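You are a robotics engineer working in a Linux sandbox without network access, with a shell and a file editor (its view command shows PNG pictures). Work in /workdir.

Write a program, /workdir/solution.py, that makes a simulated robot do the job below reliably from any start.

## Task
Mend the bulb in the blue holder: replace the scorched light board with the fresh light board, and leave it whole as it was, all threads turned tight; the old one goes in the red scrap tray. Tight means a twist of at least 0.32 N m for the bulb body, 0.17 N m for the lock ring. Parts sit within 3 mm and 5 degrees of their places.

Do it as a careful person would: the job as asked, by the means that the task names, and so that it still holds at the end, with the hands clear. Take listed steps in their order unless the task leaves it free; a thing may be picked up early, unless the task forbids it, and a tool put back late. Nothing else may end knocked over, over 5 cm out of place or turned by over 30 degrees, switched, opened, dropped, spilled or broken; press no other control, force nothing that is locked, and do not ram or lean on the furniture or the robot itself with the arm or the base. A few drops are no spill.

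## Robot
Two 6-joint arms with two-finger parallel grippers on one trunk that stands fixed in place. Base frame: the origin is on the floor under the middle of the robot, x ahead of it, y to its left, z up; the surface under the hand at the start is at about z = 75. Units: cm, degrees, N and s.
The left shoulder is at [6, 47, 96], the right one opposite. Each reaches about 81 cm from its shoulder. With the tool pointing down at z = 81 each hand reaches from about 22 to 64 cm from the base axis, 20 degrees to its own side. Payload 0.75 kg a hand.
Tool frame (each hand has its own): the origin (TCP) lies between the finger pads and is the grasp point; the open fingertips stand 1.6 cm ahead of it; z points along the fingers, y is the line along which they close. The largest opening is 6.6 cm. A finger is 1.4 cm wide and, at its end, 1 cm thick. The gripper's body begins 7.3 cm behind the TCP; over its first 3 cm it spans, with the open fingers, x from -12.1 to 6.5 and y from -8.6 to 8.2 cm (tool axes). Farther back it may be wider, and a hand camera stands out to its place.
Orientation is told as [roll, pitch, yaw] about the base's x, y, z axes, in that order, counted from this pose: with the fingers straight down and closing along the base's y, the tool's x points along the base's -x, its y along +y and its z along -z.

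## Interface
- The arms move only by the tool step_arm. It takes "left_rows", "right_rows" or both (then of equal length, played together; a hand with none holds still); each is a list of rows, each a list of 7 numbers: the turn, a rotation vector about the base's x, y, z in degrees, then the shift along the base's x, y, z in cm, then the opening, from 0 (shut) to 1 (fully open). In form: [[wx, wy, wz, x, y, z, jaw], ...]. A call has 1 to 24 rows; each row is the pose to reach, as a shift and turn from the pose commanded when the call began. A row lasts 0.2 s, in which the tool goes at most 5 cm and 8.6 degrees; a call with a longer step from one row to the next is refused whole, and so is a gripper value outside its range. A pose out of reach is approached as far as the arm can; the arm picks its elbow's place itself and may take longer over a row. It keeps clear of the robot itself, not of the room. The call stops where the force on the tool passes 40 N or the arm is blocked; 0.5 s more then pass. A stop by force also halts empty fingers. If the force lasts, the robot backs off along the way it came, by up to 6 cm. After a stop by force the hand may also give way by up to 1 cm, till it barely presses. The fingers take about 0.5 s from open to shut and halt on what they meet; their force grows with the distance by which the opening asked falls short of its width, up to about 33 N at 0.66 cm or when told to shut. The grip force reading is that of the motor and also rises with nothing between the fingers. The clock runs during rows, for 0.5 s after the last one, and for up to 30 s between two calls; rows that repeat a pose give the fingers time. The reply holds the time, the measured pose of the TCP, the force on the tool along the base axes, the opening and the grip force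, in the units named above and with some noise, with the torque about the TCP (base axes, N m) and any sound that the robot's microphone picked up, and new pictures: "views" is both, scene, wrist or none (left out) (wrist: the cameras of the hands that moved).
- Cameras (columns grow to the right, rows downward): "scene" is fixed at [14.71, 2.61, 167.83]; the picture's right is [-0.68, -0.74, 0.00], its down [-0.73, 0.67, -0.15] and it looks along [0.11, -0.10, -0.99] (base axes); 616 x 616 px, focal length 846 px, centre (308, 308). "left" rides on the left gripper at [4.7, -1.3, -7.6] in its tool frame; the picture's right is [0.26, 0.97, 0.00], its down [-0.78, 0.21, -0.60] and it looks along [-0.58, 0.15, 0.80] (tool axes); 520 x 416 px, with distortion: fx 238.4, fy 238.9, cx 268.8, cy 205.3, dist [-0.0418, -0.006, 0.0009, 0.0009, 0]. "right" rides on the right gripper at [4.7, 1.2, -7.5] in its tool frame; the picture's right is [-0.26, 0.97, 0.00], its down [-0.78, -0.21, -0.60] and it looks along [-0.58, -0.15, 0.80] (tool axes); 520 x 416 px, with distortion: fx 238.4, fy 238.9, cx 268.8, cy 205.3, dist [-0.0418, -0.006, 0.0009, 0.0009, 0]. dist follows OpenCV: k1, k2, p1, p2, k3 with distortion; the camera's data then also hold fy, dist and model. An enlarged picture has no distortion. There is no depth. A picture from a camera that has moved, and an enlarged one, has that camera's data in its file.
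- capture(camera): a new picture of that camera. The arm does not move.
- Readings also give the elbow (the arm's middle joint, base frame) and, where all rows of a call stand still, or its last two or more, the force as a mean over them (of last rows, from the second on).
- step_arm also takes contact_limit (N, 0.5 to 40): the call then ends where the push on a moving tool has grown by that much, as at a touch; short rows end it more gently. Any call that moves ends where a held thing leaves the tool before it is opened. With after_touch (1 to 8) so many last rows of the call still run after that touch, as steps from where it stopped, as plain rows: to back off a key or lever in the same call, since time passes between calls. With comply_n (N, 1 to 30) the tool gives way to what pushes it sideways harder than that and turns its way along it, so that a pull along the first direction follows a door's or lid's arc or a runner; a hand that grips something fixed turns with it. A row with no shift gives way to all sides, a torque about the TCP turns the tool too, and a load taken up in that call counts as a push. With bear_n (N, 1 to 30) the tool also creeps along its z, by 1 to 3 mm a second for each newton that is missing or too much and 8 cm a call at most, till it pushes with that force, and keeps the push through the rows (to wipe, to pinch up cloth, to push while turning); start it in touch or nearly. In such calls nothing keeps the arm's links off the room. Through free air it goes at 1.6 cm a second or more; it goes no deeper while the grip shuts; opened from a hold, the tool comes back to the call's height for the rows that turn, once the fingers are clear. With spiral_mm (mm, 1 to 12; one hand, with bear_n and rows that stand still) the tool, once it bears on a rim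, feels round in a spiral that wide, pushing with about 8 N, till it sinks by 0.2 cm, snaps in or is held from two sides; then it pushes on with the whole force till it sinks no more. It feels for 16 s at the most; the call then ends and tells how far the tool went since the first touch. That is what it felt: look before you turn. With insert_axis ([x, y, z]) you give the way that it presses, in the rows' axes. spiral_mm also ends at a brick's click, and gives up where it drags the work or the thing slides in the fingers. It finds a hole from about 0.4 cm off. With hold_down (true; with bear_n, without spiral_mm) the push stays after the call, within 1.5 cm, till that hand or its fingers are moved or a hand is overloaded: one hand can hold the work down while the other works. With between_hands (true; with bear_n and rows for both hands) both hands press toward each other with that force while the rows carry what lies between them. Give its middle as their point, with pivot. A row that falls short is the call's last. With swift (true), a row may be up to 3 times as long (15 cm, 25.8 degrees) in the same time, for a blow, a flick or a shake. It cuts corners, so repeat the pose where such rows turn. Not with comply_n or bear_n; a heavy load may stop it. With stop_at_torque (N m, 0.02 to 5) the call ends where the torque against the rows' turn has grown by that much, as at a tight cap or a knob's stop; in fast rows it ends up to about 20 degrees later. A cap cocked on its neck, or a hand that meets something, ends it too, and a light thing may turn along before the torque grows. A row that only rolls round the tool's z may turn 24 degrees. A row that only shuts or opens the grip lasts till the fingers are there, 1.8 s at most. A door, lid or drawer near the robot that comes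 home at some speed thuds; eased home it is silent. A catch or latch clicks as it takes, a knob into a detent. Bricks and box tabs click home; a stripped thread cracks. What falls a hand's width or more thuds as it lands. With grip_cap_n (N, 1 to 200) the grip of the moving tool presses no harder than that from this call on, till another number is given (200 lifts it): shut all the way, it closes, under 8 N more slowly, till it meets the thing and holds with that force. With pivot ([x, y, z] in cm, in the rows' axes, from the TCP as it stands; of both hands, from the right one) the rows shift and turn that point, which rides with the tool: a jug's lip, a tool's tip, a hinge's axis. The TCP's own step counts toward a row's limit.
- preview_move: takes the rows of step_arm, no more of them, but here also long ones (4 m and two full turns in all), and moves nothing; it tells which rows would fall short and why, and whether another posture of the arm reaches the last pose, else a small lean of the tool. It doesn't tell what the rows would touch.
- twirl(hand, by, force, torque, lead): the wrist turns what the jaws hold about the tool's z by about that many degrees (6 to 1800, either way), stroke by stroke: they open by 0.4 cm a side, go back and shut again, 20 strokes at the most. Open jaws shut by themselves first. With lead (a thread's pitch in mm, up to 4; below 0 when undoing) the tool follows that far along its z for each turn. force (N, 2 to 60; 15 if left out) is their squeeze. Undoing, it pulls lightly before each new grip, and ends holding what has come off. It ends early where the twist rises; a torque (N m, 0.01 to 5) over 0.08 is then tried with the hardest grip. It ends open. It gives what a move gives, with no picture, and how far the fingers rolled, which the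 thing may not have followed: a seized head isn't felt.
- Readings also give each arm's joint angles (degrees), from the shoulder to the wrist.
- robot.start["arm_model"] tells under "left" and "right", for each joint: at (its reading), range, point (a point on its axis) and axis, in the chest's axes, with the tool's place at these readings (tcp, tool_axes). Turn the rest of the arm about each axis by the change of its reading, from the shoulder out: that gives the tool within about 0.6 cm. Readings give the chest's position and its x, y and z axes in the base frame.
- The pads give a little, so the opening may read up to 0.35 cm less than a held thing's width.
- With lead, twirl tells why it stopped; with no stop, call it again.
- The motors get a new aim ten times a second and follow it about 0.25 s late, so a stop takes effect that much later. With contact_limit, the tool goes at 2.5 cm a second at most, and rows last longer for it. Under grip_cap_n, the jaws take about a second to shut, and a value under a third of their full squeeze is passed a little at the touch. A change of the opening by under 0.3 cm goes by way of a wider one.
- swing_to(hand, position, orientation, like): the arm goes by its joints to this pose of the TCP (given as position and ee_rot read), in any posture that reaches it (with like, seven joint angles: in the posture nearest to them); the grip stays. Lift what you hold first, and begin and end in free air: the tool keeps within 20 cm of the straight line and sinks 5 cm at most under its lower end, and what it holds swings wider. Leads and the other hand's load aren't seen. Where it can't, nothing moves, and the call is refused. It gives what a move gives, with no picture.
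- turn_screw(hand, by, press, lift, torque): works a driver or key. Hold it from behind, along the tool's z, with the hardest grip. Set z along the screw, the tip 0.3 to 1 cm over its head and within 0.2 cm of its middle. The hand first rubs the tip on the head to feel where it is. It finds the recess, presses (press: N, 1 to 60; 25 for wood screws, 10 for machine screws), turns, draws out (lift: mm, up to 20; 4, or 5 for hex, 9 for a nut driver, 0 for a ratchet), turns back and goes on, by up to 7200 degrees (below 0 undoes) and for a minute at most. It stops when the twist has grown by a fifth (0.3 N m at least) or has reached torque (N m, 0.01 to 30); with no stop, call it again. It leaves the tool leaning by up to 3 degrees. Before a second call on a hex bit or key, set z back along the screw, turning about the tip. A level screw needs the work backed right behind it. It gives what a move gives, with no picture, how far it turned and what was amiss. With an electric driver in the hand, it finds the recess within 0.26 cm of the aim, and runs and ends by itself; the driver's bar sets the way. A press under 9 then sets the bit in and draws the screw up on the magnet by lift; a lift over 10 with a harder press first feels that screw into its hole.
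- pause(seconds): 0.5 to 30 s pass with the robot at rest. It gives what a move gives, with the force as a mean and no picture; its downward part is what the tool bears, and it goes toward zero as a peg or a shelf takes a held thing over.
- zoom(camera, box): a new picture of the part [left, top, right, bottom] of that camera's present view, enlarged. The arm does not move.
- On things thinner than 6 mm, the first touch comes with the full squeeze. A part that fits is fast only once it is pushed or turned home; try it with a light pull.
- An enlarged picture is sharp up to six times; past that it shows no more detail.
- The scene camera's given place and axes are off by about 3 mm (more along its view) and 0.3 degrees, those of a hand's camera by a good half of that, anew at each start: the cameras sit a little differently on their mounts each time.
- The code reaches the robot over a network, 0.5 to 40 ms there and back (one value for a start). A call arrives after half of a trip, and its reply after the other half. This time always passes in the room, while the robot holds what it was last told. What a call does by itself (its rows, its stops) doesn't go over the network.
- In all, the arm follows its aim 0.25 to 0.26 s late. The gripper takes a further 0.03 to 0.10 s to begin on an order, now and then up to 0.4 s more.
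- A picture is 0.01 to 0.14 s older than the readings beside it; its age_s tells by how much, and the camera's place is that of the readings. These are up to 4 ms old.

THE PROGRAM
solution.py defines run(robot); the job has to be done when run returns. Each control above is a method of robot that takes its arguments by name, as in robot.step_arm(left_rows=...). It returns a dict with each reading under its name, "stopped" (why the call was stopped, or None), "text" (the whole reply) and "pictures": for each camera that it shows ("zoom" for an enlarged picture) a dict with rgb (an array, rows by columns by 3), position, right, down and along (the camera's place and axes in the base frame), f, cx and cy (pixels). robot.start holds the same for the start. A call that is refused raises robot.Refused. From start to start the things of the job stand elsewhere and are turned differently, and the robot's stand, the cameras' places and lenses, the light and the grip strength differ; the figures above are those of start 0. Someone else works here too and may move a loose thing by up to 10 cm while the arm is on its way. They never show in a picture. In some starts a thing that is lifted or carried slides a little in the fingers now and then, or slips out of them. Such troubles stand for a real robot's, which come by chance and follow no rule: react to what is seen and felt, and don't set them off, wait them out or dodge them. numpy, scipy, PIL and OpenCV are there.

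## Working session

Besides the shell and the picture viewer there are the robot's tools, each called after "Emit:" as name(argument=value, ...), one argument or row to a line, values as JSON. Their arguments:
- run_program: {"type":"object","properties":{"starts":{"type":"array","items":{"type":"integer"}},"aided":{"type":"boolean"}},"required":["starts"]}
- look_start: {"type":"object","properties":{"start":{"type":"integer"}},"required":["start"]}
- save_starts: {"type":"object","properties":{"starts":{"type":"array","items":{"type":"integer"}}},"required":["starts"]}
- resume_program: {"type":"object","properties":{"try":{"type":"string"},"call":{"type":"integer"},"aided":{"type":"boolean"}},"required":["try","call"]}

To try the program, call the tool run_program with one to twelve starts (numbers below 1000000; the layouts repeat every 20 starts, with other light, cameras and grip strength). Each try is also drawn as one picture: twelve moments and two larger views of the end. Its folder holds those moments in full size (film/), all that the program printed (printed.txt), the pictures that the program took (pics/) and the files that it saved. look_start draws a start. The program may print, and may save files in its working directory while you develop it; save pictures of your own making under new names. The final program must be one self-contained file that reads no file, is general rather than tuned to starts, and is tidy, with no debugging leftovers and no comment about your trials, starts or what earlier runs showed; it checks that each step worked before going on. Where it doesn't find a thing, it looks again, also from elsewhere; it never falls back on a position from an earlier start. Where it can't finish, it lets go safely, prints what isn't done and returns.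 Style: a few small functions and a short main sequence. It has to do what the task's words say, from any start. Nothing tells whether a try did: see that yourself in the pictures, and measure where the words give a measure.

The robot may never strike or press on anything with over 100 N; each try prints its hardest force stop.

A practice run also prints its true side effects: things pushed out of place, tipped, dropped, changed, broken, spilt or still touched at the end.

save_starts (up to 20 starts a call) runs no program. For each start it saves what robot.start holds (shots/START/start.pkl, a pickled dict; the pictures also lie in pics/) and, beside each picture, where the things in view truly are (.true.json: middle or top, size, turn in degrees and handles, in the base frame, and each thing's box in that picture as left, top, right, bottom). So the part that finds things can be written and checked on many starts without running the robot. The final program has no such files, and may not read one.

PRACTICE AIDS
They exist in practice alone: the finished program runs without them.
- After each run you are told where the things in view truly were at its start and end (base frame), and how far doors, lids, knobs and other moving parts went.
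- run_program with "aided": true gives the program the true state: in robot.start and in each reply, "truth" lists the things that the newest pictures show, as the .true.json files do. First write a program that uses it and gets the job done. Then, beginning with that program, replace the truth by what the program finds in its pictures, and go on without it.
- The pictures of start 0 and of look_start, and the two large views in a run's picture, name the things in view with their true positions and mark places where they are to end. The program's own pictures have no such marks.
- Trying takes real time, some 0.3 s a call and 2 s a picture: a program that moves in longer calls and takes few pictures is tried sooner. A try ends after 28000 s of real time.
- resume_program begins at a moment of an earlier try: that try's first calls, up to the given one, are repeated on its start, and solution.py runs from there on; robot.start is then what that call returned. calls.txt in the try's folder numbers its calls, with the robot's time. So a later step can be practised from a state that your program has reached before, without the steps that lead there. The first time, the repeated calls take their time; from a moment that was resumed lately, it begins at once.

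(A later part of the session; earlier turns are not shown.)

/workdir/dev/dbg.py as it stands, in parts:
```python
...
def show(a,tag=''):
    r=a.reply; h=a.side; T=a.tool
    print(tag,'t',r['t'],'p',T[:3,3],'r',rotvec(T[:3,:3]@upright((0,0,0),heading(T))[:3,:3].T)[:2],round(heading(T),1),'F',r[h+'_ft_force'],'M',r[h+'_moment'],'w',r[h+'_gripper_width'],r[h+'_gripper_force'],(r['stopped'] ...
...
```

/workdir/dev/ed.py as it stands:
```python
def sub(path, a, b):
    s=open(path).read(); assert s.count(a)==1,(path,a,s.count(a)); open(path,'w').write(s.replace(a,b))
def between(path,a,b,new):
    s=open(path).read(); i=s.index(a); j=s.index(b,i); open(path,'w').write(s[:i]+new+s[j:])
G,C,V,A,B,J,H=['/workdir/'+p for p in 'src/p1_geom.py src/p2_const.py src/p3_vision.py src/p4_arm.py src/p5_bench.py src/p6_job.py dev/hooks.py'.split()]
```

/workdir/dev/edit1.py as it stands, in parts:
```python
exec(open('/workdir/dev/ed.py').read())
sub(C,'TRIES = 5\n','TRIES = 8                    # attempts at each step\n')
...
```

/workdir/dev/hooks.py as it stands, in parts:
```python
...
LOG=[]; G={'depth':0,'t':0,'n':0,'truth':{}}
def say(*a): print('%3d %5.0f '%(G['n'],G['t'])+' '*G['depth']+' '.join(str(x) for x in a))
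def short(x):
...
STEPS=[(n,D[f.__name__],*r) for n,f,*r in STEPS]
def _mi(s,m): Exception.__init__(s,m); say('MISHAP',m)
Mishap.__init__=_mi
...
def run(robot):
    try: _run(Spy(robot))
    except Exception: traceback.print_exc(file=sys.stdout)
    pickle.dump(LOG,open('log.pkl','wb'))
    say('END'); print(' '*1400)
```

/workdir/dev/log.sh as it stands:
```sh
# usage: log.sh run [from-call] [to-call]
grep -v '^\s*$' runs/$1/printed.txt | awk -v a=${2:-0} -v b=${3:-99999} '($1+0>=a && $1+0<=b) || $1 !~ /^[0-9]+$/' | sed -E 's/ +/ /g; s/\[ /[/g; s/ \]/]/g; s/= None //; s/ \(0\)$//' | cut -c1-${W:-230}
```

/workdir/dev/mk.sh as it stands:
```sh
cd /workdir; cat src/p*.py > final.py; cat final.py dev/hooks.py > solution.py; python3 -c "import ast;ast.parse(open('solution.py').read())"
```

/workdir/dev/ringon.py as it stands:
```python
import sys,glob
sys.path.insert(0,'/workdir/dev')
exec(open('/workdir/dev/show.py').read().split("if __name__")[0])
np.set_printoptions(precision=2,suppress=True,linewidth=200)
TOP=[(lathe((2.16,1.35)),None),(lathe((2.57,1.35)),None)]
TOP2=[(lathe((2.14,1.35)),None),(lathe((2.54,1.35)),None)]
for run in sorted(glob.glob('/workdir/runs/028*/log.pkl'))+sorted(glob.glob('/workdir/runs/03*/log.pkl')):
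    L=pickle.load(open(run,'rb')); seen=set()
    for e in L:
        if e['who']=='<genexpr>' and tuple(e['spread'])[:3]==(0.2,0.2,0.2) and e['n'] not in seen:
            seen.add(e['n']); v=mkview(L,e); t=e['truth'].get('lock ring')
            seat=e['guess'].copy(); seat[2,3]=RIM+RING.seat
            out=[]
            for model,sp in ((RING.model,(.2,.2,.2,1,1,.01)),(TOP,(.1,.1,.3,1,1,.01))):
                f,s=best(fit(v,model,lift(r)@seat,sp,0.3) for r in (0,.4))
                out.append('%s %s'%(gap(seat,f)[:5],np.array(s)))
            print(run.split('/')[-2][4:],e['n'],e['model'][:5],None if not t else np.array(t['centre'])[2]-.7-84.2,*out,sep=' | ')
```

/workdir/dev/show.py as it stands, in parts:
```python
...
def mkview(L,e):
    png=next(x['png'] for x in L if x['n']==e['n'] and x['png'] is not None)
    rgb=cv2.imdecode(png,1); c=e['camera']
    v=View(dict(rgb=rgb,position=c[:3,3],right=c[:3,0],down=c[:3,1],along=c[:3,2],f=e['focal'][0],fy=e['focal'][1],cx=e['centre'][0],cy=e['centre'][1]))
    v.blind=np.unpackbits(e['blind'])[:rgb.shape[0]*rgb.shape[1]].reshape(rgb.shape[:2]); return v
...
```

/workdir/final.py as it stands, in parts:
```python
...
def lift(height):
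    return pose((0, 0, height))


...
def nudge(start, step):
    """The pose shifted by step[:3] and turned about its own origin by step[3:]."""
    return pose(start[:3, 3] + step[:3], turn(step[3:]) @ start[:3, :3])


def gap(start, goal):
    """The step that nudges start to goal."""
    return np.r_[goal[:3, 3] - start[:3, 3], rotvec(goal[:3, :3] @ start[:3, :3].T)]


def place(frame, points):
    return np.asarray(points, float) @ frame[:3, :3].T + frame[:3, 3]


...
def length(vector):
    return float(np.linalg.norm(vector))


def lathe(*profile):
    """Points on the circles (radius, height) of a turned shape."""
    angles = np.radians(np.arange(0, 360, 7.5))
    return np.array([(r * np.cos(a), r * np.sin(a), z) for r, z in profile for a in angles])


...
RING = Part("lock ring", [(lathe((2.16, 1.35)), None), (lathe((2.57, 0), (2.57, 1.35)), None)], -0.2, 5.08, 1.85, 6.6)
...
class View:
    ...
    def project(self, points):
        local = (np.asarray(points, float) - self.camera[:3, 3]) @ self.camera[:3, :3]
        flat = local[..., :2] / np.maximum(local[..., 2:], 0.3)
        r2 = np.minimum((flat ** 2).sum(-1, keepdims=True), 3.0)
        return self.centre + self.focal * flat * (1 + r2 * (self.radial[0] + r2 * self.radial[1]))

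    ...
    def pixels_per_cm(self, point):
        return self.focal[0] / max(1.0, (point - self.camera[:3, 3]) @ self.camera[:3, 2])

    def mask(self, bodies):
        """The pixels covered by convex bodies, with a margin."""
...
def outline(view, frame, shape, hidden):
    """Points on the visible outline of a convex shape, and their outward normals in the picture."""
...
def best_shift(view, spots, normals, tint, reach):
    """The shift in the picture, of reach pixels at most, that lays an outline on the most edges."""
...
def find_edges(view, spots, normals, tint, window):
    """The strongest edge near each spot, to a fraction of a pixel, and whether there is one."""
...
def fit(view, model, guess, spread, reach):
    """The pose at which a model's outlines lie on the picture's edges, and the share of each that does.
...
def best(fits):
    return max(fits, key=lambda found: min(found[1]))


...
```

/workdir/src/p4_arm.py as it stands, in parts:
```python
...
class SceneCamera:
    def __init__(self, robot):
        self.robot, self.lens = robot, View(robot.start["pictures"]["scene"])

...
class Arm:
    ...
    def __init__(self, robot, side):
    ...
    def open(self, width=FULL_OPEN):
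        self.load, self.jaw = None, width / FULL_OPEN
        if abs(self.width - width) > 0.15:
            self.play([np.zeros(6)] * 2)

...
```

Emit:
run_program(
  starts=[2,6,3,8],
  aided=true,
)

```text
start 2: the program ran to its end; ended at 349 s after 313 calls; force stops 0; side effects: none; picture: runs/030_start2/film.png
truly, at the start (base frame, cm): bulb body middle [41.0, 0.5, 80.8], turned -90.0 degrees; fresh light board middle [35.1, 12.9, 76.1], turned 75.0 degrees; milky dome middle [41.0, 0.5, 86.6], turned -90.0 degrees; red scrap tray top [49.4, 16.0, 75.4], turned -77.0 degrees; spring stand iron plug middle [58.7, -9.0, 80.1], turned 90.0 degrees; short stand iron plug middle [58.7, -3.0, 80.1], turned 90.0 degrees; iron strip switch middle [58.6, 2.5, 78.1], turned to -12.0 degrees (shut -12.0, open 12.0); red scrap tray middle [49.4, 16.0, 76.1], turned -77.0 degrees
truly, at the end (base frame, cm): bulb body middle [41.0, 0.5, 80.8], turned -90.0 degrees; fresh light board middle [41.0, 0.5, 85.0], turned 133.0 degrees; lock ring middle [37.3, 11.9, 75.7], turned 144.0 degrees; milky dome middle [32.0, 6.4, 77.1], turned 156.0 degrees; scorched light board middle [49.3, 15.5, 76.5], turned -73.0 degrees; red scrap tray top [49.4, 15.6, 75.4], turned -77.0 degrees; red scrap tray middle [49.4, 15.6, 76.1], turned -77.0 degrees
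truly, parts that move: iron strip switch turns from -12 (shut) to 12 (open) degrees: -12 at the start, -12 to -12 on the way, -12 at the end
] TRUE [37.3 11.9 75. ] t0 y144.0 (0)
294   320   < locate  lock ring = [37.06 11.87 74.4 ] t2.4  [0.57 0.54] TRUE [37.3 11.9 75. ] t0 y144.0 (0)
294   320  < search = [37.06 11.87 74.4 ] t2.4 
294   320  > fetch  left lock ring
298   327   < locate  lock ring = None [37.02 12.   74.84] t2.9 [0.71 0.49] TRUE [37.3 11.9 75. ] t0 y144.0 (0)
298   327   MISHAP the lock ring isn't where it was
298   327 > recover 
299   328 > screw_on 
299   328  > search  lock ring
305   335   < locate  lock ring = None [31.86  6.69 75.08] t1.0 [0.   0.28] TRUE [37.3 11.9 75. ] t0 y144.0 (0)
306   335   < locate  lock ring = [37.06 11.87 74.43] t2.4  [0.57 0.53] TRUE [37.3 11.9 75. ] t0 y144.0 (0)
306   335  < search = [37.06 11.87 74.43] t2.4 
306   335  > fetch  left lock ring
310   342   < locate  lock ring = None [37.03 11.97 74.86] t2.8 [0.69 0.47] TRUE [37.3 11.9 75. ] t0 y144.0 (0)
310   342   MISHAP the lock ring isn't where it was
Stopped: the lock ring isn't where it was. Not done: screw the lock ring tight; press the dome on; see that the scorched board still lies in the tray.
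313   349 END

start 6: the program ran to its end; ended at 475 s after 448 calls; force stops 1, the hardest at 59 N; side effects: none; picture: runs/030_start6/film.png
truly, at the start (base frame, cm): fresh light board middle [45.5, -20.4, 76.1], turned -33.0 degrees; milky dome middle [46.0, -4.5, 86.6], turned -90.0 degrees; red scrap tray top [43.9, 11.6, 75.4], turned -75.0 degrees; red scrap tray middle [43.9, 11.6, 76.1], turned -75.0 degrees; spring stand iron plug middle [63.7, -14.0, 80.1], turned 90.0 degrees; short stand iron plug middle [63.7, -8.0, 80.1], turned 90.0 degrees; iron strip switch middle [63.6, -2.5, 78.1], turned to -12.0 degrees (shut -12.0, open 12.0)
truly, at the end (base frame, cm): bulb body middle [46.0, -4.5, 80.8], turned -90.0 degrees; fresh light board middle [46.0, -4.5, 85.0], turned -20.0 degrees; milky dome middle [46.0, -4.5, 86.6], turned -90.0 degrees; scorched light board middle [44.0, 11.4, 76.5], turned -3.0 degrees; red scrap tray top [44.1, 11.4, 75.4], turned -75.0 degrees; red scrap tray middle [44.1, 11.4, 76.1], turned -75.0 degrees
truly, parts that move: iron strip switch turns from -12 (shut) to 12 (open) degrees: -12 at the start, -12 to -12 on the way, -12 at the end

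427   459  < realign  right = None [0.02 0.02 0.03] [1.   0.98]
435   466  HEARD snap
435   466  lower [[45.97 -4.58 85.51] t2.4 18 snap] False 6 6.58:2 6.29:4 6.25:8 6.19:9 6.15:10 6.02:16 | tool [46.01 -4.48 86.02] t3.0 tw4 F[ 3.3  3.  15.9] Mz0.04 w5.82 TRUE [46.  -4.5 84.5] t0 y-90.0 (0)
436   467  open moved [-0.09 -0.17 -0.85 -0.36  0.2  -0.01]
439   470  < realign  right = None [-0.02 -0.02  0.01] [1.   0.98]
440   470  < on_bulb  dome = [45.96 -4.53 84.47] t2.1 fit [-0.07  0.01  0.02 -1.27  1.69  0.  ] [0.94] TRUE [46.  -4.5 84.5] t0 y-90.0 (0)
440   470 > scrap 
440   470  > search  scrap tray
444   474   < locate  scrap tray = [44.25 11.33 75.32] t0.8  [0.88] TRUE [44.1 11.4 75. ] t0 y-75.0 (0)
444   474  < search = [44.25 11.33 75.32] t0.8 
444   474  > search  scorched board
447   474   < locate  scorched board = None [ 56.74 -12.23  75.03] t0.6 [0.09 0.2 ] TRUE [44.   11.4  75.42] t0 y-3.0 (-1)
448   474   < locate  scorched board = [44.06 11.44 75.25] t0.2  [0.93 1.  ] TRUE [44.   11.4  75.42] t0 y-3.0 (0)
448   474  < search = [44.06 11.44 75.25] t0.2 
448   474 END

start 3: the program ran to its end; ended at 350 s after 345 calls; force stops 0; side effects: none; picture: runs/030_start3/film.png
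truly, at the start (base frame, cm): bulb body middle [31.0, -4.5, 80.8], turned -90.0 degrees; fresh light board middle [33.5, -14.2, 76.1], turned 108.0 degrees; milky dome middle [31.0, -4.5, 86.6], turned -90.0 degrees; red scrap tray top [35.5, 10.0, 75.4], turned -97.0 degrees; red scrap tray middle [35.5, 10.0, 76.1], turned -97.0 degrees; iron strip switch middle [48.6, -2.5, 78.1], turned to -12.0 degrees (shut -12.0, open 12.0); short stand iron plug middle [48.7, -8.0, 80.1], turned 90.0 degrees; spring stand iron plug middle [48.7, -14.0, 80.1], turned 90.0 degrees; empty bulb housing middle [55.0, 22.8, 76.9], turned 71.0 degrees; worn green sponge middle [61.8, 3.8, 78.0]; teal sponge middle [64.7, 11.4, 78.3]; bottle cap middle [71.6, 10.8, 91.3], turned -90.0 degrees; spring stand iron cord middle [62.1, -4.8, 78.0]; desoldering pump middle [60.6, 32.5, 76.3], turned -173.0 degrees; alcohol bottle middle [71.6, 10.8, 84.0], turned -90.0 degrees; spare led board middle [67.0, -0.1, 79.3], turned -93.0 degrees
truly, at the end (base frame, cm): bulb body middle [31.0, -4.5, 80.8], turned -90.0 degrees; milky dome middle [31.0, -4.5, 86.6], turned -175.0 degrees; scorched light board middle [35.7, 10.2, 76.5], turned -86.0 degrees; red scrap tray top [35.6, 9.9, 75.4], turned -97.0 degrees; red probe lead middle [50.5, 56.2, 75.3]; spring stand iron plug middle [48.7, -14.0, 80.1], turned 90.0 degrees; red scrap tray middle [35.6, 9.9, 76.1], turned -97.0 degrees; empty bulb housing middle [55.0, 22.8, 76.9], turned 71.0 degrees; desoldering pump middle [60.6, 32.5, 76.3], turned -173.0 degrees; short stand iron plug middle [48.7, -8.0, 80.1], turned 90.0 degrees
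truly, parts that move: iron strip switch turns from -12 (shut) to 12 (open) degrees: -12 at the start, -12 to -12 on the way, -12 at the end
oad right = None held [ 0.22  0.01  0.54 -0.02  6.2   0.  ] [0.85] -> [30.99 -3.91 86.72] t0.5 TRUE [31.1 -4.6 86.6] t2 y-176.0 (0)
326   336  < realign  right = None [-0.05  0.04  0.01] [1.   0.98]
333   342  HEARD snap
333   342  lower [[30.89 -3.96 86.35] t6.2 18 snap] False 4 7.23:3 7.12:5 7.07:8 6.96:10 | tool [30.83 -3.87 86.96] t6.7 tw3 F[-1.9 -1.2  9.7] Mz-0.02 w5.76 TRUE [31.  -4.5 84.5] t0 y-175.0 (0)
334   343  open moved [ 0.02 -0.06 -0.49 -0.09  0.05 -0.09]
337   345  < realign  right = None [ 0.1  -0.01 -0.03] [1.   0.98]
338   345  < on_bulb  dome = [30.88 -3.93 84.41] t2.2 fit [-0.03 -0.01 -0.04 -1.71  1.45 -0.  ] [0.95] TRUE [31.  -4.5 84.5] t0 y-175.0 (0)
338   345 > scrap 
338   345  > search  scrap tray
342   350   < locate  scrap tray = [35.36 10.42 74.53] t2.1  [0.84] TRUE [35.6  9.9 75. ] t0 y-97.0 (0)
342   350  < search = [35.36 10.42 74.53] t2.1 
342   350  > search  scorched board
345   350   < locate  scorched board = [35.64 10.82 74.32] t0.4  [0.95 1.  ] TRUE [35.7  10.2  75.42] t0 y-86.0 (0)
345   350  < search = [35.64 10.82 74.32] t0.4 
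345   350 END

start 8: the program ran to its end; ended at 332 s after 327 calls; force stops 0; side effects: none; picture: runs/030_start8/film.png
truly, at the start (base frame, cm): bulb body middle [36.0, -9.5, 80.8], turned -90.0 degrees; fresh light board middle [44.6, -9.2, 76.1], turned 28.0 degrees; milky dome middle [36.0, -9.5, 86.6], turned -90.0 degrees; red scrap tray top [36.6, 2.6, 75.4], turned -14.0 degrees; red scrap tray middle [36.6, 2.6, 76.1], turned -14.0 degrees; iron strip switch middle [53.6, -7.5, 78.1], turned to -12.0 degrees (shut -12.0, open 12.0); short stand iron plug middle [53.7, -13.0, 80.1], turned 90.0 degrees; spring stand iron plug middle [53.7, -19.0, 80.1], turned 90.0 degrees
truly, at the end (base frame, cm): bulb body middle [36.0, -9.5, 80.8], turned -90.0 degrees; milky dome middle [36.0, -9.5, 86.6], turned -90.0 degrees; scorched light board middle [36.6, 2.7, 76.5], turned -53.0 degrees; red scrap tray top [36.5, 2.5, 75.4], turned -14.0 degrees; spring stand iron plug middle [53.7, -19.0, 80.1], turned 90.0 degrees; red test probe middle [59.4, 49.6, 75.5], turned 97.0 degrees; short stand iron plug middle [53.7, -13.0, 80.1], turned 90.0 degrees
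truly, parts that move: iron strip switch turns from -12 (shut) to 12 (open) degrees: -12 at the start, -12 to -12 on the way, -12 at the end
ight = None held [-0.05 -0.01 -0.07  0.27  2.6  -0.  ] [0.79] -> [36.02 -9.64 86.74] t1.2 TRUE [36.  -9.5 86.6] t1 y-90.0 (0)
309   320  < realign  right = None [0.08 0.04 0.04] [1.   0.98]
315   325  HEARD snap
315   325  lower [[35.87 -9.77 85.72] t2.6 18 snap] False 5 6.48:4 6.39:8 6.36:11 6.35:13 6.29:17 | tool [35.87 -9.76 86.29] t3.0 tw-0 F[-3.8 -2.4 17.2] Mz-0.04 w5.77 TRUE [36.  -9.5 84.4] t0 y-90.0 (0)
316   326  open moved [ 0.1  -0.15 -0.9  -0.55 -0.2   0.09]
319   328  < realign  right = None [ 0.02 -0.03 -0.03] [1.   0.98]
320   328  < on_bulb  dome = [35.95 -9.66 84.48] t1.7 fit [ 0.    0.01  0.03 -1.08  1.3  -0.  ] [0.97] TRUE [36.  -9.5 84.5] t0 y-90.0 (0)
320   328 > scrap 
320   328  > search  scrap tray
324   332   < locate  scrap tray = [36.49  2.24 75.06] t1.6  [0.87] TRUE [36.5  2.5 75. ] t0 y-14.0 (-4)
324   332  < search = [36.49  2.24 75.06] t1.6 
324   332  > search  scorched board
327   332   < locate  scorched board = [36.58  2.6  75.04] t0.2  [0.95 1.  ] TRUE [36.6   2.7  75.42] t0 y-53.0 (0)
327   332  < search = [36.58  2.6  75.04] t0.2 
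327   332 END
```

```bash
cd /workdir; python3 - <<'EOF'
exec(open('/workdir/dev/ed.py').read())
sub(H,"def say(*a): print('%3d %5.0f '%(G['n'],G['t'])+' '*G['depth']+' '.join(str(x) for x in a))","OUT=open('log.txt','w')\ndef say(*a): print('%3d %5.0f '%(G['n'],G['t'])+' '*G['depth']+' '.join(str(x) for x in a),file=OUT,flush=True)")
sub(H,"say('END'); print(' '*1400)","say('END')")
sub(H,"def _mi(s,m): Exception.__init__(s,m); say('MISHAP',m)","def _mi(s,m): Exception.__init__(s,m); say('MISHAP',m); print(G['n'],m)")
EOF
sed -i 's#runs/$1/printed.txt#$(ls runs/$1/log.txt runs/$1/printed.txt 2>/dev/null | head -1)#' dev/log.sh; for s in 2 6 3 8; do echo == $s; W=200 sh dev/log.sh 030_start$s | grep -E 'MISHAP|STOP|Stopped|Error|REFUS|moved|HEARD|TEXT|BODY' | cut -c1-150 | head -30; done; python3 dev/show.py 030_start2 298 306 310
```

```text
== 2
 62 72 open moved [0.06 -0.01 0.26 -0.02 -0.14 0.01]
 72 80 HEARD pop
114 126 rollback moved [-0.02 0.29 -0.53]
122 142 rollback moved [0.09 0.02 -0.35]
146 168 open moved [0.02 0.01 -0.28 0.14 -0.17 -0.]
161 184 HEARD pop
161 184 grip moved [-0.08 0.04 -0.26 0.22 0.04 0.1]
216 232 HEARD snap
227 242 MISHAP the lock ring isn't where it was
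238 254 MISHAP the lock ring isn't where it was
250 269 MISHAP the lock ring isn't where it was
262 283 MISHAP the lock ring isn't where it was
274 298 MISHAP the lock ring isn't where it was
286 313 MISHAP the lock ring isn't where it was
298 327 MISHAP the lock ring isn't where it was
310 342 MISHAP the lock ring isn't where it was
Stopped: the lock ring isn't where it was. Not done: screw the lock ring tight; press the dome on; see that the scorched board still lies in the tray.
== 6
 84 82 HEARD pop
105 102 open moved [-0.05 0.2 -0.01 -0.09 -0.31 0.4]
127 129 open moved [-0.09 -0.08 0.23 -0.32 0.4 0.2]
134 143 open moved [-0.18 -0.2 -0.29 -0.56 0.62 0.69]
135 148 STOP stopped in row 17 (right hand): the force on the tool passed its limit at 59 N (the readings ar
135 148 MISHAP the right hand met something
172 189 grip moved [0. -0.07 -0.37 -0.02 0.22 0.1]
175 196 open moved [0.01 -0.03 -0.24 -0.06 0.09 0.5]
176 200 rollback moved [0.11 0.16 0.4]
216 245 HEARD pop
216 245 grip moved [-0.04 -0.03 0.25 -0.36 0.06 0.09]
237 263 open moved [-0.06 -0.13 -0.5 -0.29 0.27 -0.06]
239 266 open moved [-0.28 0.17 0. 0.12 0.07 -0.]
318 347 HEARD snap
381 421 rollback moved [0.18 0.16 0.33]
418 451 grip moved [-0.12 -0.11 -0.2 -0.33 0.37 -0.1]
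435 466 HEARD snap
436 467 open moved [-0.09 -0.17 -0.85 -0.36 0.2 -0.01]
== 3
 77 76 HEARD pop
 94 91 open moved [0.15 -0.27 0.01 -0.41 0.01 0.59]
145 158 open moved [0.16 -0.17 -0.11 -0.04 -0.29 0.18]
147 160 open moved [-0.25 0.22 -0.03 -0.15 0.14 0.2]
162 178 HEARD pop
162 178 grip moved [-0.07 -0.03 0.25 -0.13 0.05 0.]
181 193 open moved [0.01 0.03 -0.61 0.05 -0.09 0.]
184 196 open moved [0.12 0. 0.36 0.14 -0.48 -0.04]
217 228 HEARD snap
218 229 open moved [-0.04 0.02 -0.29 0.13 0.04 -0.1]
239 246 grip moved [-0.09 -0.07 -0.17 -0.22 0.33 0.03]
258 265 open moved [0. -0.07 -0.3 -0.22 0.12 -0.39]
278 295 open moved [0.07 0.19 -0.02 0.49 -0.34 -0.44]
279 298 rollback moved [-0.04 -0.02 -0.25]
299 314 open moved [0.17 -0.23 -0.01 -0.32 0.1 -4.59]
333 342 HEARD snap
334 343 open moved [0.02 -0.06 -0.49 -0.09 0.05 -0.09]
== 8
 73 73 HEARD pop
 91 90 open moved [0.2 0.02 0.04 0.2 -0.19 -0.1]
109 114 rollback moved [-0.13 -0.16 -0.18]
141 156 open moved [-0.05 0.06 -0.32 0.22 0.2 0.]
143 158 open moved [0.02 0.13 0.17 0.35 -0.09 -0.1]
156 170 HEARD pop
176 187 open moved [0.13 0.03 -0.15 0.19 -0.31 -0.01]
207 213 HEARD snap
241 245 open moved [-0.09 -0.11 -0.61 -0.54 0.49 -0.27]
280 294 open moved [0.1 0.12 0.13 0.16 -0.13 -3.8]
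315 325 HEARD snap
316 326 open moved [0.1 -0.15 -0.9 -0.55 -0.2 0.09]
```

View /workdir/pics/show.png

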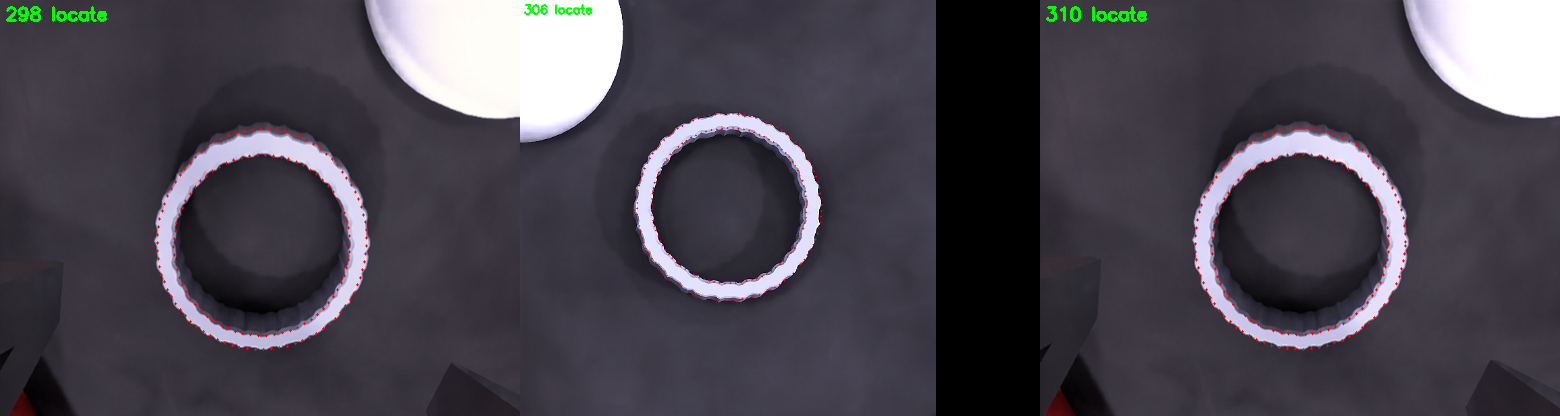

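```bash
cd /workdir; python3 - <<'EOF'
exec(open('/workdir/dev/ed.py').read())
between(V,"def fit(view","def best(fits)",'''def fit(view, model, guess, spread, reach, rough=0.0):
    """The pose at which a model's outlines lie on the picture's edges, and the share of each that does.

    spread tells how far the guess may be off (3 shifts, 3 turns). Outlines are sought within reach cm;
    the true ones may be wavy by rough cm.
    """
    step, grain = np.zeros(6), max(1.0, rough * view.pixels_per_cm(guess[:3, 3]))
    for window in (7, 5, 3, 2.5):
        frame, hidden, matches = nudge(guess, step), view.blind, []
        for shape, tint in model:
            points, normals = outline(view, frame, shape, hidden)
            hidden = hidden | view.mask([place(frame, shape)])
            if len(points) < 8:
                matches.append((points[:0], normals[:0], normals[:0], 8))
                continue
            spots = view.project(place(frame, points))
            if window == 7:
                pixels = int(reach * view.pixels_per_cm(place(frame, shape).mean(0))) + 1
                spots = spots + best_shift(view, spots, normals, tint, pixels)
            edges, found = find_edges(view, spots, normals, tint, min(window, 3 + 4 * reach) + grain - 1)
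            matches.append((points[found], normals[found], edges[found], len(points)))

        def misfits(trial):
            moved = nudge(guess, trial)
            return [((view.project(place(moved, p)) - e) * n).sum(1) / grain for p, n, e, _ in matches]

        def residuals(trial):
            misfit = np.concatenate(misfits(trial))
            soft = misfit * np.sqrt(np.log1p(misfit ** 2 + 1e-9) / (misfit ** 2 + 1e-9))
            return np.r_[0.6 * soft, trial / spread]

        step = least_squares(residuals, step, x_scale=[0.1] * 3 + [1] * 3, max_nfev=25).x
    return nudge(guess, step), [(np.abs(m) < 1.3).sum() / match[3] for m, match in zip(misfits(step), matches)]


''')
EOF
sh dev/mk.sh
cat > dev/ringall.py <<'EOF'
import sys,glob
exec(open('/workdir/dev/show.py').read().split("if __name__")[0])
np.set_printoptions(precision=2,suppress=True,linewidth=200)
from multiprocessing import Pool
TOP=[(lathe((2.16,1.35)),None),(lathe((2.53,1.35)),None)]
TOPB=[(lathe((2.16,1.35)),None),(lathe((2.55,0),(2.55,1.35)),None)]
VAR=[(RING.model,0),(RING.model,.05),(TOP,.05),(TOPB,.05)]
def job(run):
    L=pickle.load(open(run,'rb')); seen=set(); res=[]
    for e in L:
        if e['model']!='lock ring' or e['n'] in seen: continue
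        seen.add(e['n']); v=mkview(L,e); t=e['truth'].get('lock ring')
        kind='hand' if e['spread'][1]==.06 else 'bulb' if e['spread'][0]==.2 else 'scene' if v.rgb.shape[0]==616 else 'mat'
        if kind!='hand':
            if t is None or length(np.array(t['centre'])-(0,0,.7)-e['guess'][:3,3])>1.8: kind='false'+kind
        sp=(0.2,0.2,0.2,1.5,1.5,.01) if 'bulb' in kind else e['spread']; re=.3 if 'bulb' in kind else e['reach']
        o=[]
        for m,r in VAR:
            f,s=fit(v,m,e['guess'],sp,re,r); o.append(np.r_[s,gap(e['guess'] if kind!='hand' else RING.in_hand,f)[:5],f[2,3]-(t['centre'][2]-.7 if t else 0)])
        res.append((kind,np.array(o)))
    return res
R=sum(Pool(4).map(job,sorted(glob.glob('/workdir/runs/02[58]*/log.pkl')+glob.glob('/workdir/runs/03*/log.pkl'))),[])
for k in sorted({k for k,_ in R}):
    a=np.array([o for kk,o in R if kk==k]); print(k,len(a))
    for i in range(len(VAR)):
        m=a[:,i,:2].min(1); print('  ',i,'min share pct',np.percentile(m,[0,10,50,90,100]),*([] if 'false' in k else ['tilt',a[:,i,5:7].mean(0),a[:,i,5:7].std(0),'xyz',a[:,i,2:5].mean(0),a[:,i,2:5].std(0),'dz',a[:,i,7].mean().round(2),a[:,i,7].std().round(2)]))
EOF
nproc; python3 dev/ringall.py | sed -E 's/ +/ /g'
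```

```text
2
bulb 15
 0 min share pct [0.55 0.56 0.6 0.62 0.64] tilt [-1.16 0.36] [0.7 1.09] xyz [-0.01 0. 0.13] [0.05 0.04 0.11] dz 0.06 0.08
 1 min share pct [0.62 0.78 0.86 0.91 0.92] tilt [-0.9 0.56] [1.48 1.8 ] xyz [-0.02 0. 0.16] [0.09 0.08 0.1 ] dz 0.09 0.09
 2 min share pct [0.65 0.77 0.83 0.88 0.92] tilt [-0.41 -0.1 ] [0.63 0.37] xyz [-0.01 0.01 0.19] [0.04 0.05 0.09] dz 0.12 0.07
 3 min share pct [0.56 0.66 0.82 0.9 0.91] tilt [-0.86 1.2 ] [2.15 2.27] xyz [-0.06 0. 0.23] [0.12 0.11 0.16] dz 0.16 0.08
falsemat 34
 0 min share pct [0. 0. 0.11 0.2 0.28]
 1 min share pct [0. 0. 0.15 0.26 0.41]
 2 min share pct [0. 0.04 0.21 0.3 0.44]
 3 min share pct [0. 0. 0.17 0.25 0.4 ]
falsescene 73
 0 min share pct [0. 0. 0.08 0.17 0.39]
 1 min share pct [0. 0. 0.17 0.35 0.68]
 2 min share pct [0. 0.07 0.2 0.28 0.59]
 3 min share pct [0. 0. 0.16 0.32 0.63]
hand 30
 0 min share pct [0.15 0.41 0.48 0.51 0.53] tilt [0.08 1.19] [0.61 1.09] xyz [-0.01 -0.01 0.01] [0.12 0.02 0.19] dz -83.62 3.09
 1 min share pct [0.75 0.77 0.85 0.9 0.92] tilt [0.04 1.05] [0.43 1.02] xyz [-0.02 -0.01 0.04] [0.11 0.01 0.19] dz -83.59 3.07
 2 min share pct [0.46 0.7 0.82 0.87 0.93] tilt [0.04 0.55] [0.35 1.6 ] xyz [-0. -0. 0.02] [0.13 0.02 0.2 ] dz -83.62 3.08
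 3 min share pct [0.53 0.77 0.83 0.87 0.93] tilt [0.02 1.65] [0.41 0.81] xyz [ 0.01 -0. 0.01] [0.11 0.02 0.2 ] dz -83.63 3.04
mat 28
 0 min share pct [0.07 0.45 0.59 0.63 0.65] tilt [0.09 0.13] [0.48 0.74] xyz [-0.01 0. 0.19] [0.06 0.16 0.29] dz 0.05 0.28
 1 min share pct [0.22 0.68 0.82 0.89 0.91] tilt [0.12 0.14] [0.39 0.64] xyz [-0.01 -0. 0.18] [0.06 0.16 0.29] dz 0.04 0.28
 2 min share pct [0.34 0.57 0.72 0.81 0.87] tilt [-0.24 -0.05] [0.22 0.46] xyz [-0.02 -0.02 0.27] [0.11 0.15 0.25] dz 0.12 0.22
 3 min share pct [0.18 0.63 0.79 0.83 0.89] tilt [0.06 0.15] [0.46 0.65] xyz [-0.01 -0.01 0.22] [0.07 0.17 0.27] dz 0.08 0.22
scene 9
 0 min share pct [0.52 0.52 0.54 0.54 0.55] tilt [1.56 1.13] [0.64 0.76] xyz [-0.01 -0.01 -0.56] [0.02 0.01 0.09] dz -0.56 0.09
 1 min share pct [0.89 0.9 0.91 0.93 0.97] tilt [0.84 0.94] [0.35 0.75] xyz [-0.01 -0.03 -0.53] [0.03 0.02 0.12] dz -0.53 0.12
 2 min share pct [0.76 0.76 0.88 0.9 0.9 ] tilt [-0.05 0.07] [0.17 0.12] xyz [ 0.09 -0.08 0.07] [0.02 0.06 0.03] dz 0.07 0.03
 3 min share pct [0.87 0.88 0.94 0.94 0.94] tilt [0.71 0.62] [0.28 0.74] xyz [ 0.02 -0.04 -0.33] [0.04 0.04 0.12] dz -0.33 0.12
```

```bash
cd /workdir; W=200 sh dev/log.sh 030_start6 100 180 | grep -v locate| cut -c1-170; awk '$1>=128 && $1<=137' runs/030_start6/trace.txt | sed -E 's/ +/ /g' | cut -c1-230; sed -n '135,137p' runs/030_start6/calls.txt | cut -c1-300
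```

```text
104 101 lower [[39.06 -13.05 75.47] t3.6 9] False 10 9.39:2 8.97:1 7.99:2 7.46:3 7.05:2 6.86:8 6.75:14 | tool [39.24 -12.98 76.75] t3.6 tw147 F[-4.7 -4.8 13.8] Mz-0.14 w5
105 102 open moved [-0.05 0.2 -0.01 -0.09 -0.31 0.4]
106 104 > take_off right lock ring
113 113 settle 0.15 (-15 -9 -18|0.7) (21 3 32|0.6) (9 -16 -41|0.4) (1 -9 -15|0.3)
114 113 < realign right [-0.09 -0.02 0.03] [1. 0.98]
120 118 lower [[46.03 -4.54 86.5] t0.0 10] True 6 7.49:0 7.56:-1 7.04:2 7.03:-0 6.74:2 6.49:2 | tool [46.01 -4.63 86.49] t1.6 tw-156 F[7.1 6.5 2.] Mz0.00 w6.61 
124 122 < take_hold right tool [46.05 -4.63 86.24] t0.1 tw-156 F[-6.9 -8.5 -0.3] Mz0.00 w5.09 TRUE [46. -4.5 84.2] t0 y-90.0
126 128 roll -300 tool [46. -4.57 86.36] t0.3 tw163 F[7.7 7.9 2.7] Mz-0.04 w5.09 TRUE [46. -4.5 84.3] t0 y-131.0 (0) 
127 129 open moved [-0.09 -0.08 0.23 -0.32 0.4 0.2]
131 136 < take_hold right tool [46.05 -4.59 86.51] t0.1 tw-156 F[-5.5 -4.6 0.7] Mz-0.05 w5.06 TRUE [46. -4.5 84.3] t0 y-131.0
133 142 roll -300 tool [46.02 -4.55 86.62] t0.3 tw163 F[8.7 10.2 8.8] Mz-0.06 w5.06 TRUE [46. -4.5 84.4] t0 y-172.0 (0) 
134 143 open moved [-0.18 -0.2 -0.29 -0.56 0.62 0.69]
135 148 STOP stopped in row 17 (right hand): the force on the tool passed its limit at 59 N (the readings ar
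135 148 MISHAP the right hand met something
135 148 > recover 
136 149 > search lock ring
152 163 < realign right [0.11 -0.01 0.02] [1. 0.99]
153 163 < on_bulb lock ring = [45.98 -4.61 84.48] t1.6 fit [-0.05 -0.07 0.28 -1.41 0.67 -0.] [0.61 0.68] TRUE [46. -4.5 84.4] t0 y-172.0
153 163 < search = [45.98 -4.61 84.48] t1.6 
153 163 > take_off right lock ring
158 168 < realign right [-0.09 0.01 0.03] [1. 0.99]
164 173 lower [[46.03 -4.54 86.5] t0.0 10] True 6 7.87:2 7.71:2 7.31:2 6.86:2 6.76:1 6.52:2 | tool [46.04 -4.53 86.52] t1.0 tw-156 F[2.5 3.1 1.5] Mz0.02 w6.56 
165 174 < take_hold right tool [46.03 -4.6 86.42] t0.9 tw-156 F[2.3 1.8 4.5] Mz0.00 w5.02 TRUE [46. -4.5 84.4] t0 y-172.0
167 180 roll -300 tool [45.97 -4.6 86.51] t0.8 tw163 F[-7.9 -9.3 -0.2] Mz-0.04 w5.02 TRUE [46. -4.5 84.5] t2 y148.0 (0) 
172 189 grip moved [0. -0.07 -0.37 -0.02 0.22 0.1]
172 189 < take_hold right tool [46.04 -4.56 86.14] t0.0 tw-157 F[-3.3 -4.8 -0.1] Mz0.01 w5.02 TRUE [46. -4.5 84.5] t0 y147.0
174 195 roll -300 tool [45.99 -4.53 86.45] t0.1 tw163 F[6.3 4.6 1.7] Mz-0.03 w5.02 TRUE [46. -4.5 84.8] t0 y107.0 (0) 
175 196 open moved [0.01 -0.03 -0.24 -0.06 0.09 0.5]
176 200 rollback moved [0.11 0.16 0.4]
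128 r roll 17 step [ 0. 0. 0. -7.59 2.43 -323. ] tool [45.89 -4.6 86.57] q [ 46.01 58.02 32.4 1.2 91.48 159.2 ] lag [ 0.37 0.94 1. -0.86 1.76 1. ] F [-9.7 -9.7 -0.7] w 6.6
129 r shift 1 step [ 0.41 0.37 0.28 1.11 -1.11 2.38] tool [46.19 -4.26 86.84] q [ 46.02 58.1 31.71 1.23 90.83 157.44] lag [ 0.37 0.9 -1. -0.86 -1. -1. ] F [-1.8 -2. 1.6] w 6.6
130 r shift 1 step [-0.43 -0.55 -0.77 -1.56 1.34 0.95] tool [45.98 -4.49 86.58] q [ 46.02 58.07 32.3 1.19 91.14 156.6 ] lag [ 0.23 0.86 1. -1.46 1. -1. ] F [0.7 1.2 1.7] w 6.6
131 r grip 2 step [0. 0. 0. 0. 0. 0.] tool [46.05 -4.59 86.51] q [ 45.91 57.92 32.7 1.19 90.9 156.39] lag [-0.02 1.08 1. -2. 0.62 -1. ] F [-5.5 -4.6 0.7] w 5.06
132 r roll 5 step [ 0. 0. 0. 0.57 0.03 19.99] tool [46.08 -4.6 86.52] q [ 45.88 58.18 32.2 1.2 91.23 136.78] lag [-0.02 1.14 1. -2. 0.62 -1. ] F [-7.3 -9. -0.2] w 5.06
133 r roll 20 step [ 0. 0. 0.12 8.54 0.39 299.88] tool [46.02 -4.55 86.62] q [ 45.92 57.52 33.29 1.28 90.49 -163.01] lag [-0.02 1.2 1. -2. 0.62 -1. ] F [ 8.7 10.2 8.8] w 5.06
134 r open 2 step [0. 0. 0. 0. 0. 0.] tool [45.84 -4.75 86.33] q [ 45.91 57.9 33.11 1.28 91.2 -163.71] lag [-0.02 0.8 1. -2. 0.62 -1. ] F [-6. -7.2 -0.4] w 6.57
135 r roll 17 step [ 0. 0. 0. -9.21 -0.42 -323.57] tool [45.17 -1.61 85.62] q [ 48.27 59.31 31.73 1.9 86.54 147.22] lag [ 0. -0.76 1.11 0. 0. 0. ] F [-1.8 -3.2 -4. ] w 6.6
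136 r shift 2 step [ 0.05 0.06 2.41 0.41 -0.37 0.01] tool [45.16 -1.73 87.84] q [ 48.21 59.9 26.31 1.87 91.81 147.67] lag [ 0. 0.53 -1. 0. 1. 0. ] F [-7.6 -7.3 -1.7] w 6.56
137 r shift 2 step [ 0.12 -0.1 3.5 3.38 -2.58 -0.27] tool [45.2 -1.64 90.5 ] q [ 48.16 53.82 33.21 2.13 87.3 147.74] lag [-1. -1.08 1. 1. -1. 1. ] F [11.9 13.7 0.5] w 6.56
135 147.7 s step_arm
136 148.7 s step_arm
137 149.6 s step_arm
```

```bash
cd /workdir; cat > solution.py <<'EOF'
import numpy as np
def run(robot):
    v=np.array([-9.21,-0.42,-323.57])
    def p(r): print(r['right_position'],r['right_ee_rot'],r['right_joint angles'],r['right_ft_force'],r['right_moment'],r['stopped'])
    p(robot.start)
    r=robot.step_arm(right_rows=[[*map(float,v*(k+1)/17),0,0,0,1] for k in range(17)],views='both'); p(r); print(r['text'][:700])
EOF
```

```text
(no output)
```

Emit:
resume_program(
  try="030_start6",
  call=134,
  aided=true,
)

```text
start 6: the program ran to its end; ended at 147 s after 1 calls; force stops 0; side effects: none; picture: runs/031_start6/film.png
truly, at the start (base frame, cm): fresh light board middle [45.5, -20.4, 76.1], turned -33.0 degrees; milky dome middle [46.0, -4.5, 86.6], turned -90.0 degrees; red scrap tray top [43.9, 11.6, 75.4], turned -75.0 degrees; red scrap tray middle [43.9, 11.6, 76.1], turned -75.0 degrees; spring stand iron plug middle [63.7, -14.0, 80.1], turned 90.0 degrees; short stand iron plug middle [63.7, -8.0, 80.1], turned 90.0 degrees; iron strip switch middle [63.6, -2.5, 78.1], turned to -12.0 degrees (shut -12.0, open 12.0)
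truly, at the end (base frame, cm): bulb body middle [46.0, -4.5, 80.8], turned -90.0 degrees; fresh light board middle [45.5, -20.4, 76.1], turned -33.0 degrees; lock ring middle [46.0, -4.5, 85.1], turned -171.0 degrees; milky dome middle [38.9, -13.1, 77.1], turned 47.0 degrees; scorched light board middle [46.0, -4.5, 85.0], turned -90.0 degrees; red scrap tray top [43.9, 11.6, 75.4], turned -75.0 degrees; short stand iron plug middle [63.7, -8.0, 80.1], turned 90.0 degrees; red scrap tray middle [43.9, 11.6, 76.1], turned -75.0 degrees; iron strip switch middle [63.6, -2.5, 78.1], turned to -12.0 degrees (shut -12.0, open 12.0); spring stand iron cord middle [77.1, -4.8, 78.0]; worn green sponge middle [76.8, 3.8, 78.0]; short stand iron cord middle [78.1, -6.3, 77.1]; flux brush middle [79.1, -8.9, 77.0], turned -85.0 degrees; spare led board middle [82.0, -0.1, 79.3], turned -93.0 degrees; empty bulb housing middle [70.1, 22.8, 76.9], turned 71.0 degrees; teal sponge middle [79.7, 11.4, 78.3]
truly, parts that move: iron strip switch turns from -12 (shut) to 12 (open) degrees: -12 at the start, -12 to -12 on the way, -12 at the end
[45.92, -5.09, 86.31] [-0.5, -2.3, -150.5] [46.0, 57.9, 0.0, 33.3, 1.1, 90.8, -163.5] [-1.2, -1.7, 1.7] [0.12, -0.12, -0.02] None
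[45.73, -5.02, 86.24] [-1.9, -2.0, -113.4] [46.2, 58.6, 0.0, 32.1, 1.1, 91.8, 159.6] [-1.4, -2.4, 0.8] [-0.17, 0.04, 0.0] None
t: 147.2
left_position: [26.68, 41.04, 101.97]
left_ee_rot: [1.4, 0.5, -14.4]
left_ft_force: [0.7, -0.5, -0.6]
left_moment: [-0.01, 0.01, 0.0]
left_gripper_width: 6.61
left_gripper_force: 0.0
left_joint angles: [17.3, -26.5, 0.0, 123.3, -1.3, 83.8, 3.0]
left_elbow: [-1.69, 49.47, 125.34]
right_position: [45.73, -5.02, 86.24]
right_ee_rot: [-1.9, -2.0, -113.4]
right_ft_force: [-1.4, -2.4, 0.8]
right_moment: [-0.17, 0.04, 0.0]
right_gripper_width: 6.57
right_gripper_force: 0.0
right_joint angles: [46.2, 58.6, 0.0, 32.1, 1.1, 91.8, 159.6]
right_elbow: [26.06, -26.44, 106.52]
right joints allow a turn about the tool's z of: [10.0, -330.0]
chest position: [0.0, 0.0, 95.99]
chest axes: [[1.0, 0.0,
```

```bash
cd /workdir; python3 - <<'EOF'
s=open('dev/ringon.py').read()
s=s.replace("for model,sp in ((RING.model,(.2,.2,.2,1,1,.01)),(TOP,(.1,.1,.3,1,1,.01))):","for model,sp,ro in ((RING.model,(.2,.2,.2,1.5,1.5,.01),.035),(RING.model,(.2,.2,.2,1.5,1.5,.01),.05)):").replace("lift(r)@seat,sp,0.3) for r in (0,.4)","lift(r)@seat,sp,0.3+r/2,ro) for r in (0,.4,.8)")
open('dev/ringon.py','w').write(s)
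EOF
python3 dev/ringon.py | sed -E 's/ +/ /g; s/([0-9]\.[0-9]{2})[0-9]+/\1/' | grep -v dome
```

```text
start18 | 278 | fresh | -9.20 | [-0.42 0.35 0.33 0.54 1.11] [0.36 0.81] | [-0.4 0.34 0.32 0.24 0.65] [0.45 0.81]
start18 | 374 | lock | 0.0 | [-0.02 -0.02 0.08 -1.56 -0.06] [0.73 0.76] | [-0.02 -0.01 0.07 -1.34 0.12] [0.87 0.89]
start18 | 389 | lock | 0.0 | [-0.03 0.07 -0.05 -0.79 0.33] [0.76 0.79] | [-0.03 0.07 -0.04 -0.75 0.24] [0.92 0.9 ]
start2 | 225 | fresh | None | [-0.1 -0.03 0.19 0.35 1.18] [0.38 0.38] | [-0.42 0.33 0.32 0.19 0.36] [0.38 0.81]
start2 | 280 | lock | 0.29 | [-0.03 0.06 0.21 -0.94 0.42] [0.78 0.77] | [-0.07 0.08 0.27 -0.59 1.09] [0.94 0.92]
start2 | 431 | lock | 0.0 | [ 0.07 0.11 0.17 2.66 -1.59] [0.78 0.7 ] | [ 0.08 0.1 0.18 2.01 -1.73] [0.88 0.9 ]
start2 | 446 | lock | 0.0 | [-0.18 0.14 0.19 1.95 2.61] [0.72 0.73] | [-0.13 0.13 0.1 1.36 2.06] [0.89 0.82]
start2 | 480 | lock | 0.0 | [-0. -0.02 0.11 -0.74 1.37] [0.72 0.86] | [-0.1 0.07 0.31 2.19 1.93] [0.82 0.89]
start2 | 554 | lock | 0.29 | [-0.06 0.04 0.32 -0.33 1.83] [0.76 0.78] | [-0.05 0.03 0.3 -0.43 1.5 ] [0.95 0.92]
start2 | 673 | lock | 0.0 | [-0.05 -0.02 0.06 -1.65 0.47] [0.77 0.82] | [-0.05 -0.01 0.05 -1.43 0.37] [0.92 0.86]
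start6 | 289 | fresh | None | [-0.15 -0.09 0.38 -2.48 2.58] [0.46 0.42] | [-0.13 -0.08 0.35 -1.48 1.39] [0.53 0.47]
start6 | 395 | lock | 0.09 | [-0.03 -0.03 0.16 -0.85 0.29] [0.75 0.79] | [-0.04 -0.03 0.17 -1. 0.27] [0.91 0.87]
start6 | 435 | lock | 0.19 | [-0.08 -0.05 0.38 -1.44 1.24] [0.75 0.75] | [-0.06 -0.04 0.34 -1.38 0.42] [0.9 0.89]
start6 | 636 | lock | -0.10 | [-0.03 0.04 0.16 -1.22 1.35] [0.74 0.86] | [-0.13 0.07 0.3 0.19 2.9 ] [0.87 0.86]
start2 | 222 | fresh | None | [-0.47 0.3 0.29 -0.95 -0.48] [0.65 0.78] | [-0.47 0.29 0.29 -1.28 -0.8 ] [0.75 0.81]
start3 | 223 | fresh | None | [-0.02 -0.11 0.35 -2.02 2.8 ] [0.49 0.49] | [-0.39 -0.41 0.44 0.21 -0.04] [0.52 0.82]
start3 | 303 | lock | 0.0 | [ 0.08 -0.01 0.09 -1.51 -0.61] [0.7 0.81] | [ 0.2 -0.07 0.3 -1.45 -2.93] [0.83 0.89]
start6 | 153 | lock | 0.19 | [-0.09 -0.09 0.34 -1.9 1.09] [0.75 0.81] | [-0.07 -0.08 0.3 -1.64 0.84] [0.88 0.9 ]
start6 | 324 | fresh | None | [-0.47 -0.34 0.34 -0.7 0.8 ] [0.46 0.78] | [-0.46 -0.33 0.33 -0.68 0.47] [0.51 0.81]
start6 | 403 | lock | 0.0 | [ 0.14 -0.04 0.16 -0.9 -2.61] [0.69 0.77] | [ 0.17 -0.07 0.23 -0.57 -3.11] [0.82 0.92]
start8 | 213 | fresh | -9.20 | [-0.41 -0.31 0.31 0.49 -0.67] [0.46 0.79] | [-0.4 -0.3 0.3 0.39 -0.98] [0.52 0.86]
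start8 | 284 | lock | 0.0 | [ 0.07 -0.01 0.05 -2.11 -0.58] [0.74 0.8 ] | [ 0.09 -0.01 0.07 -1.57 -1. ] [0.87 0.78]
```

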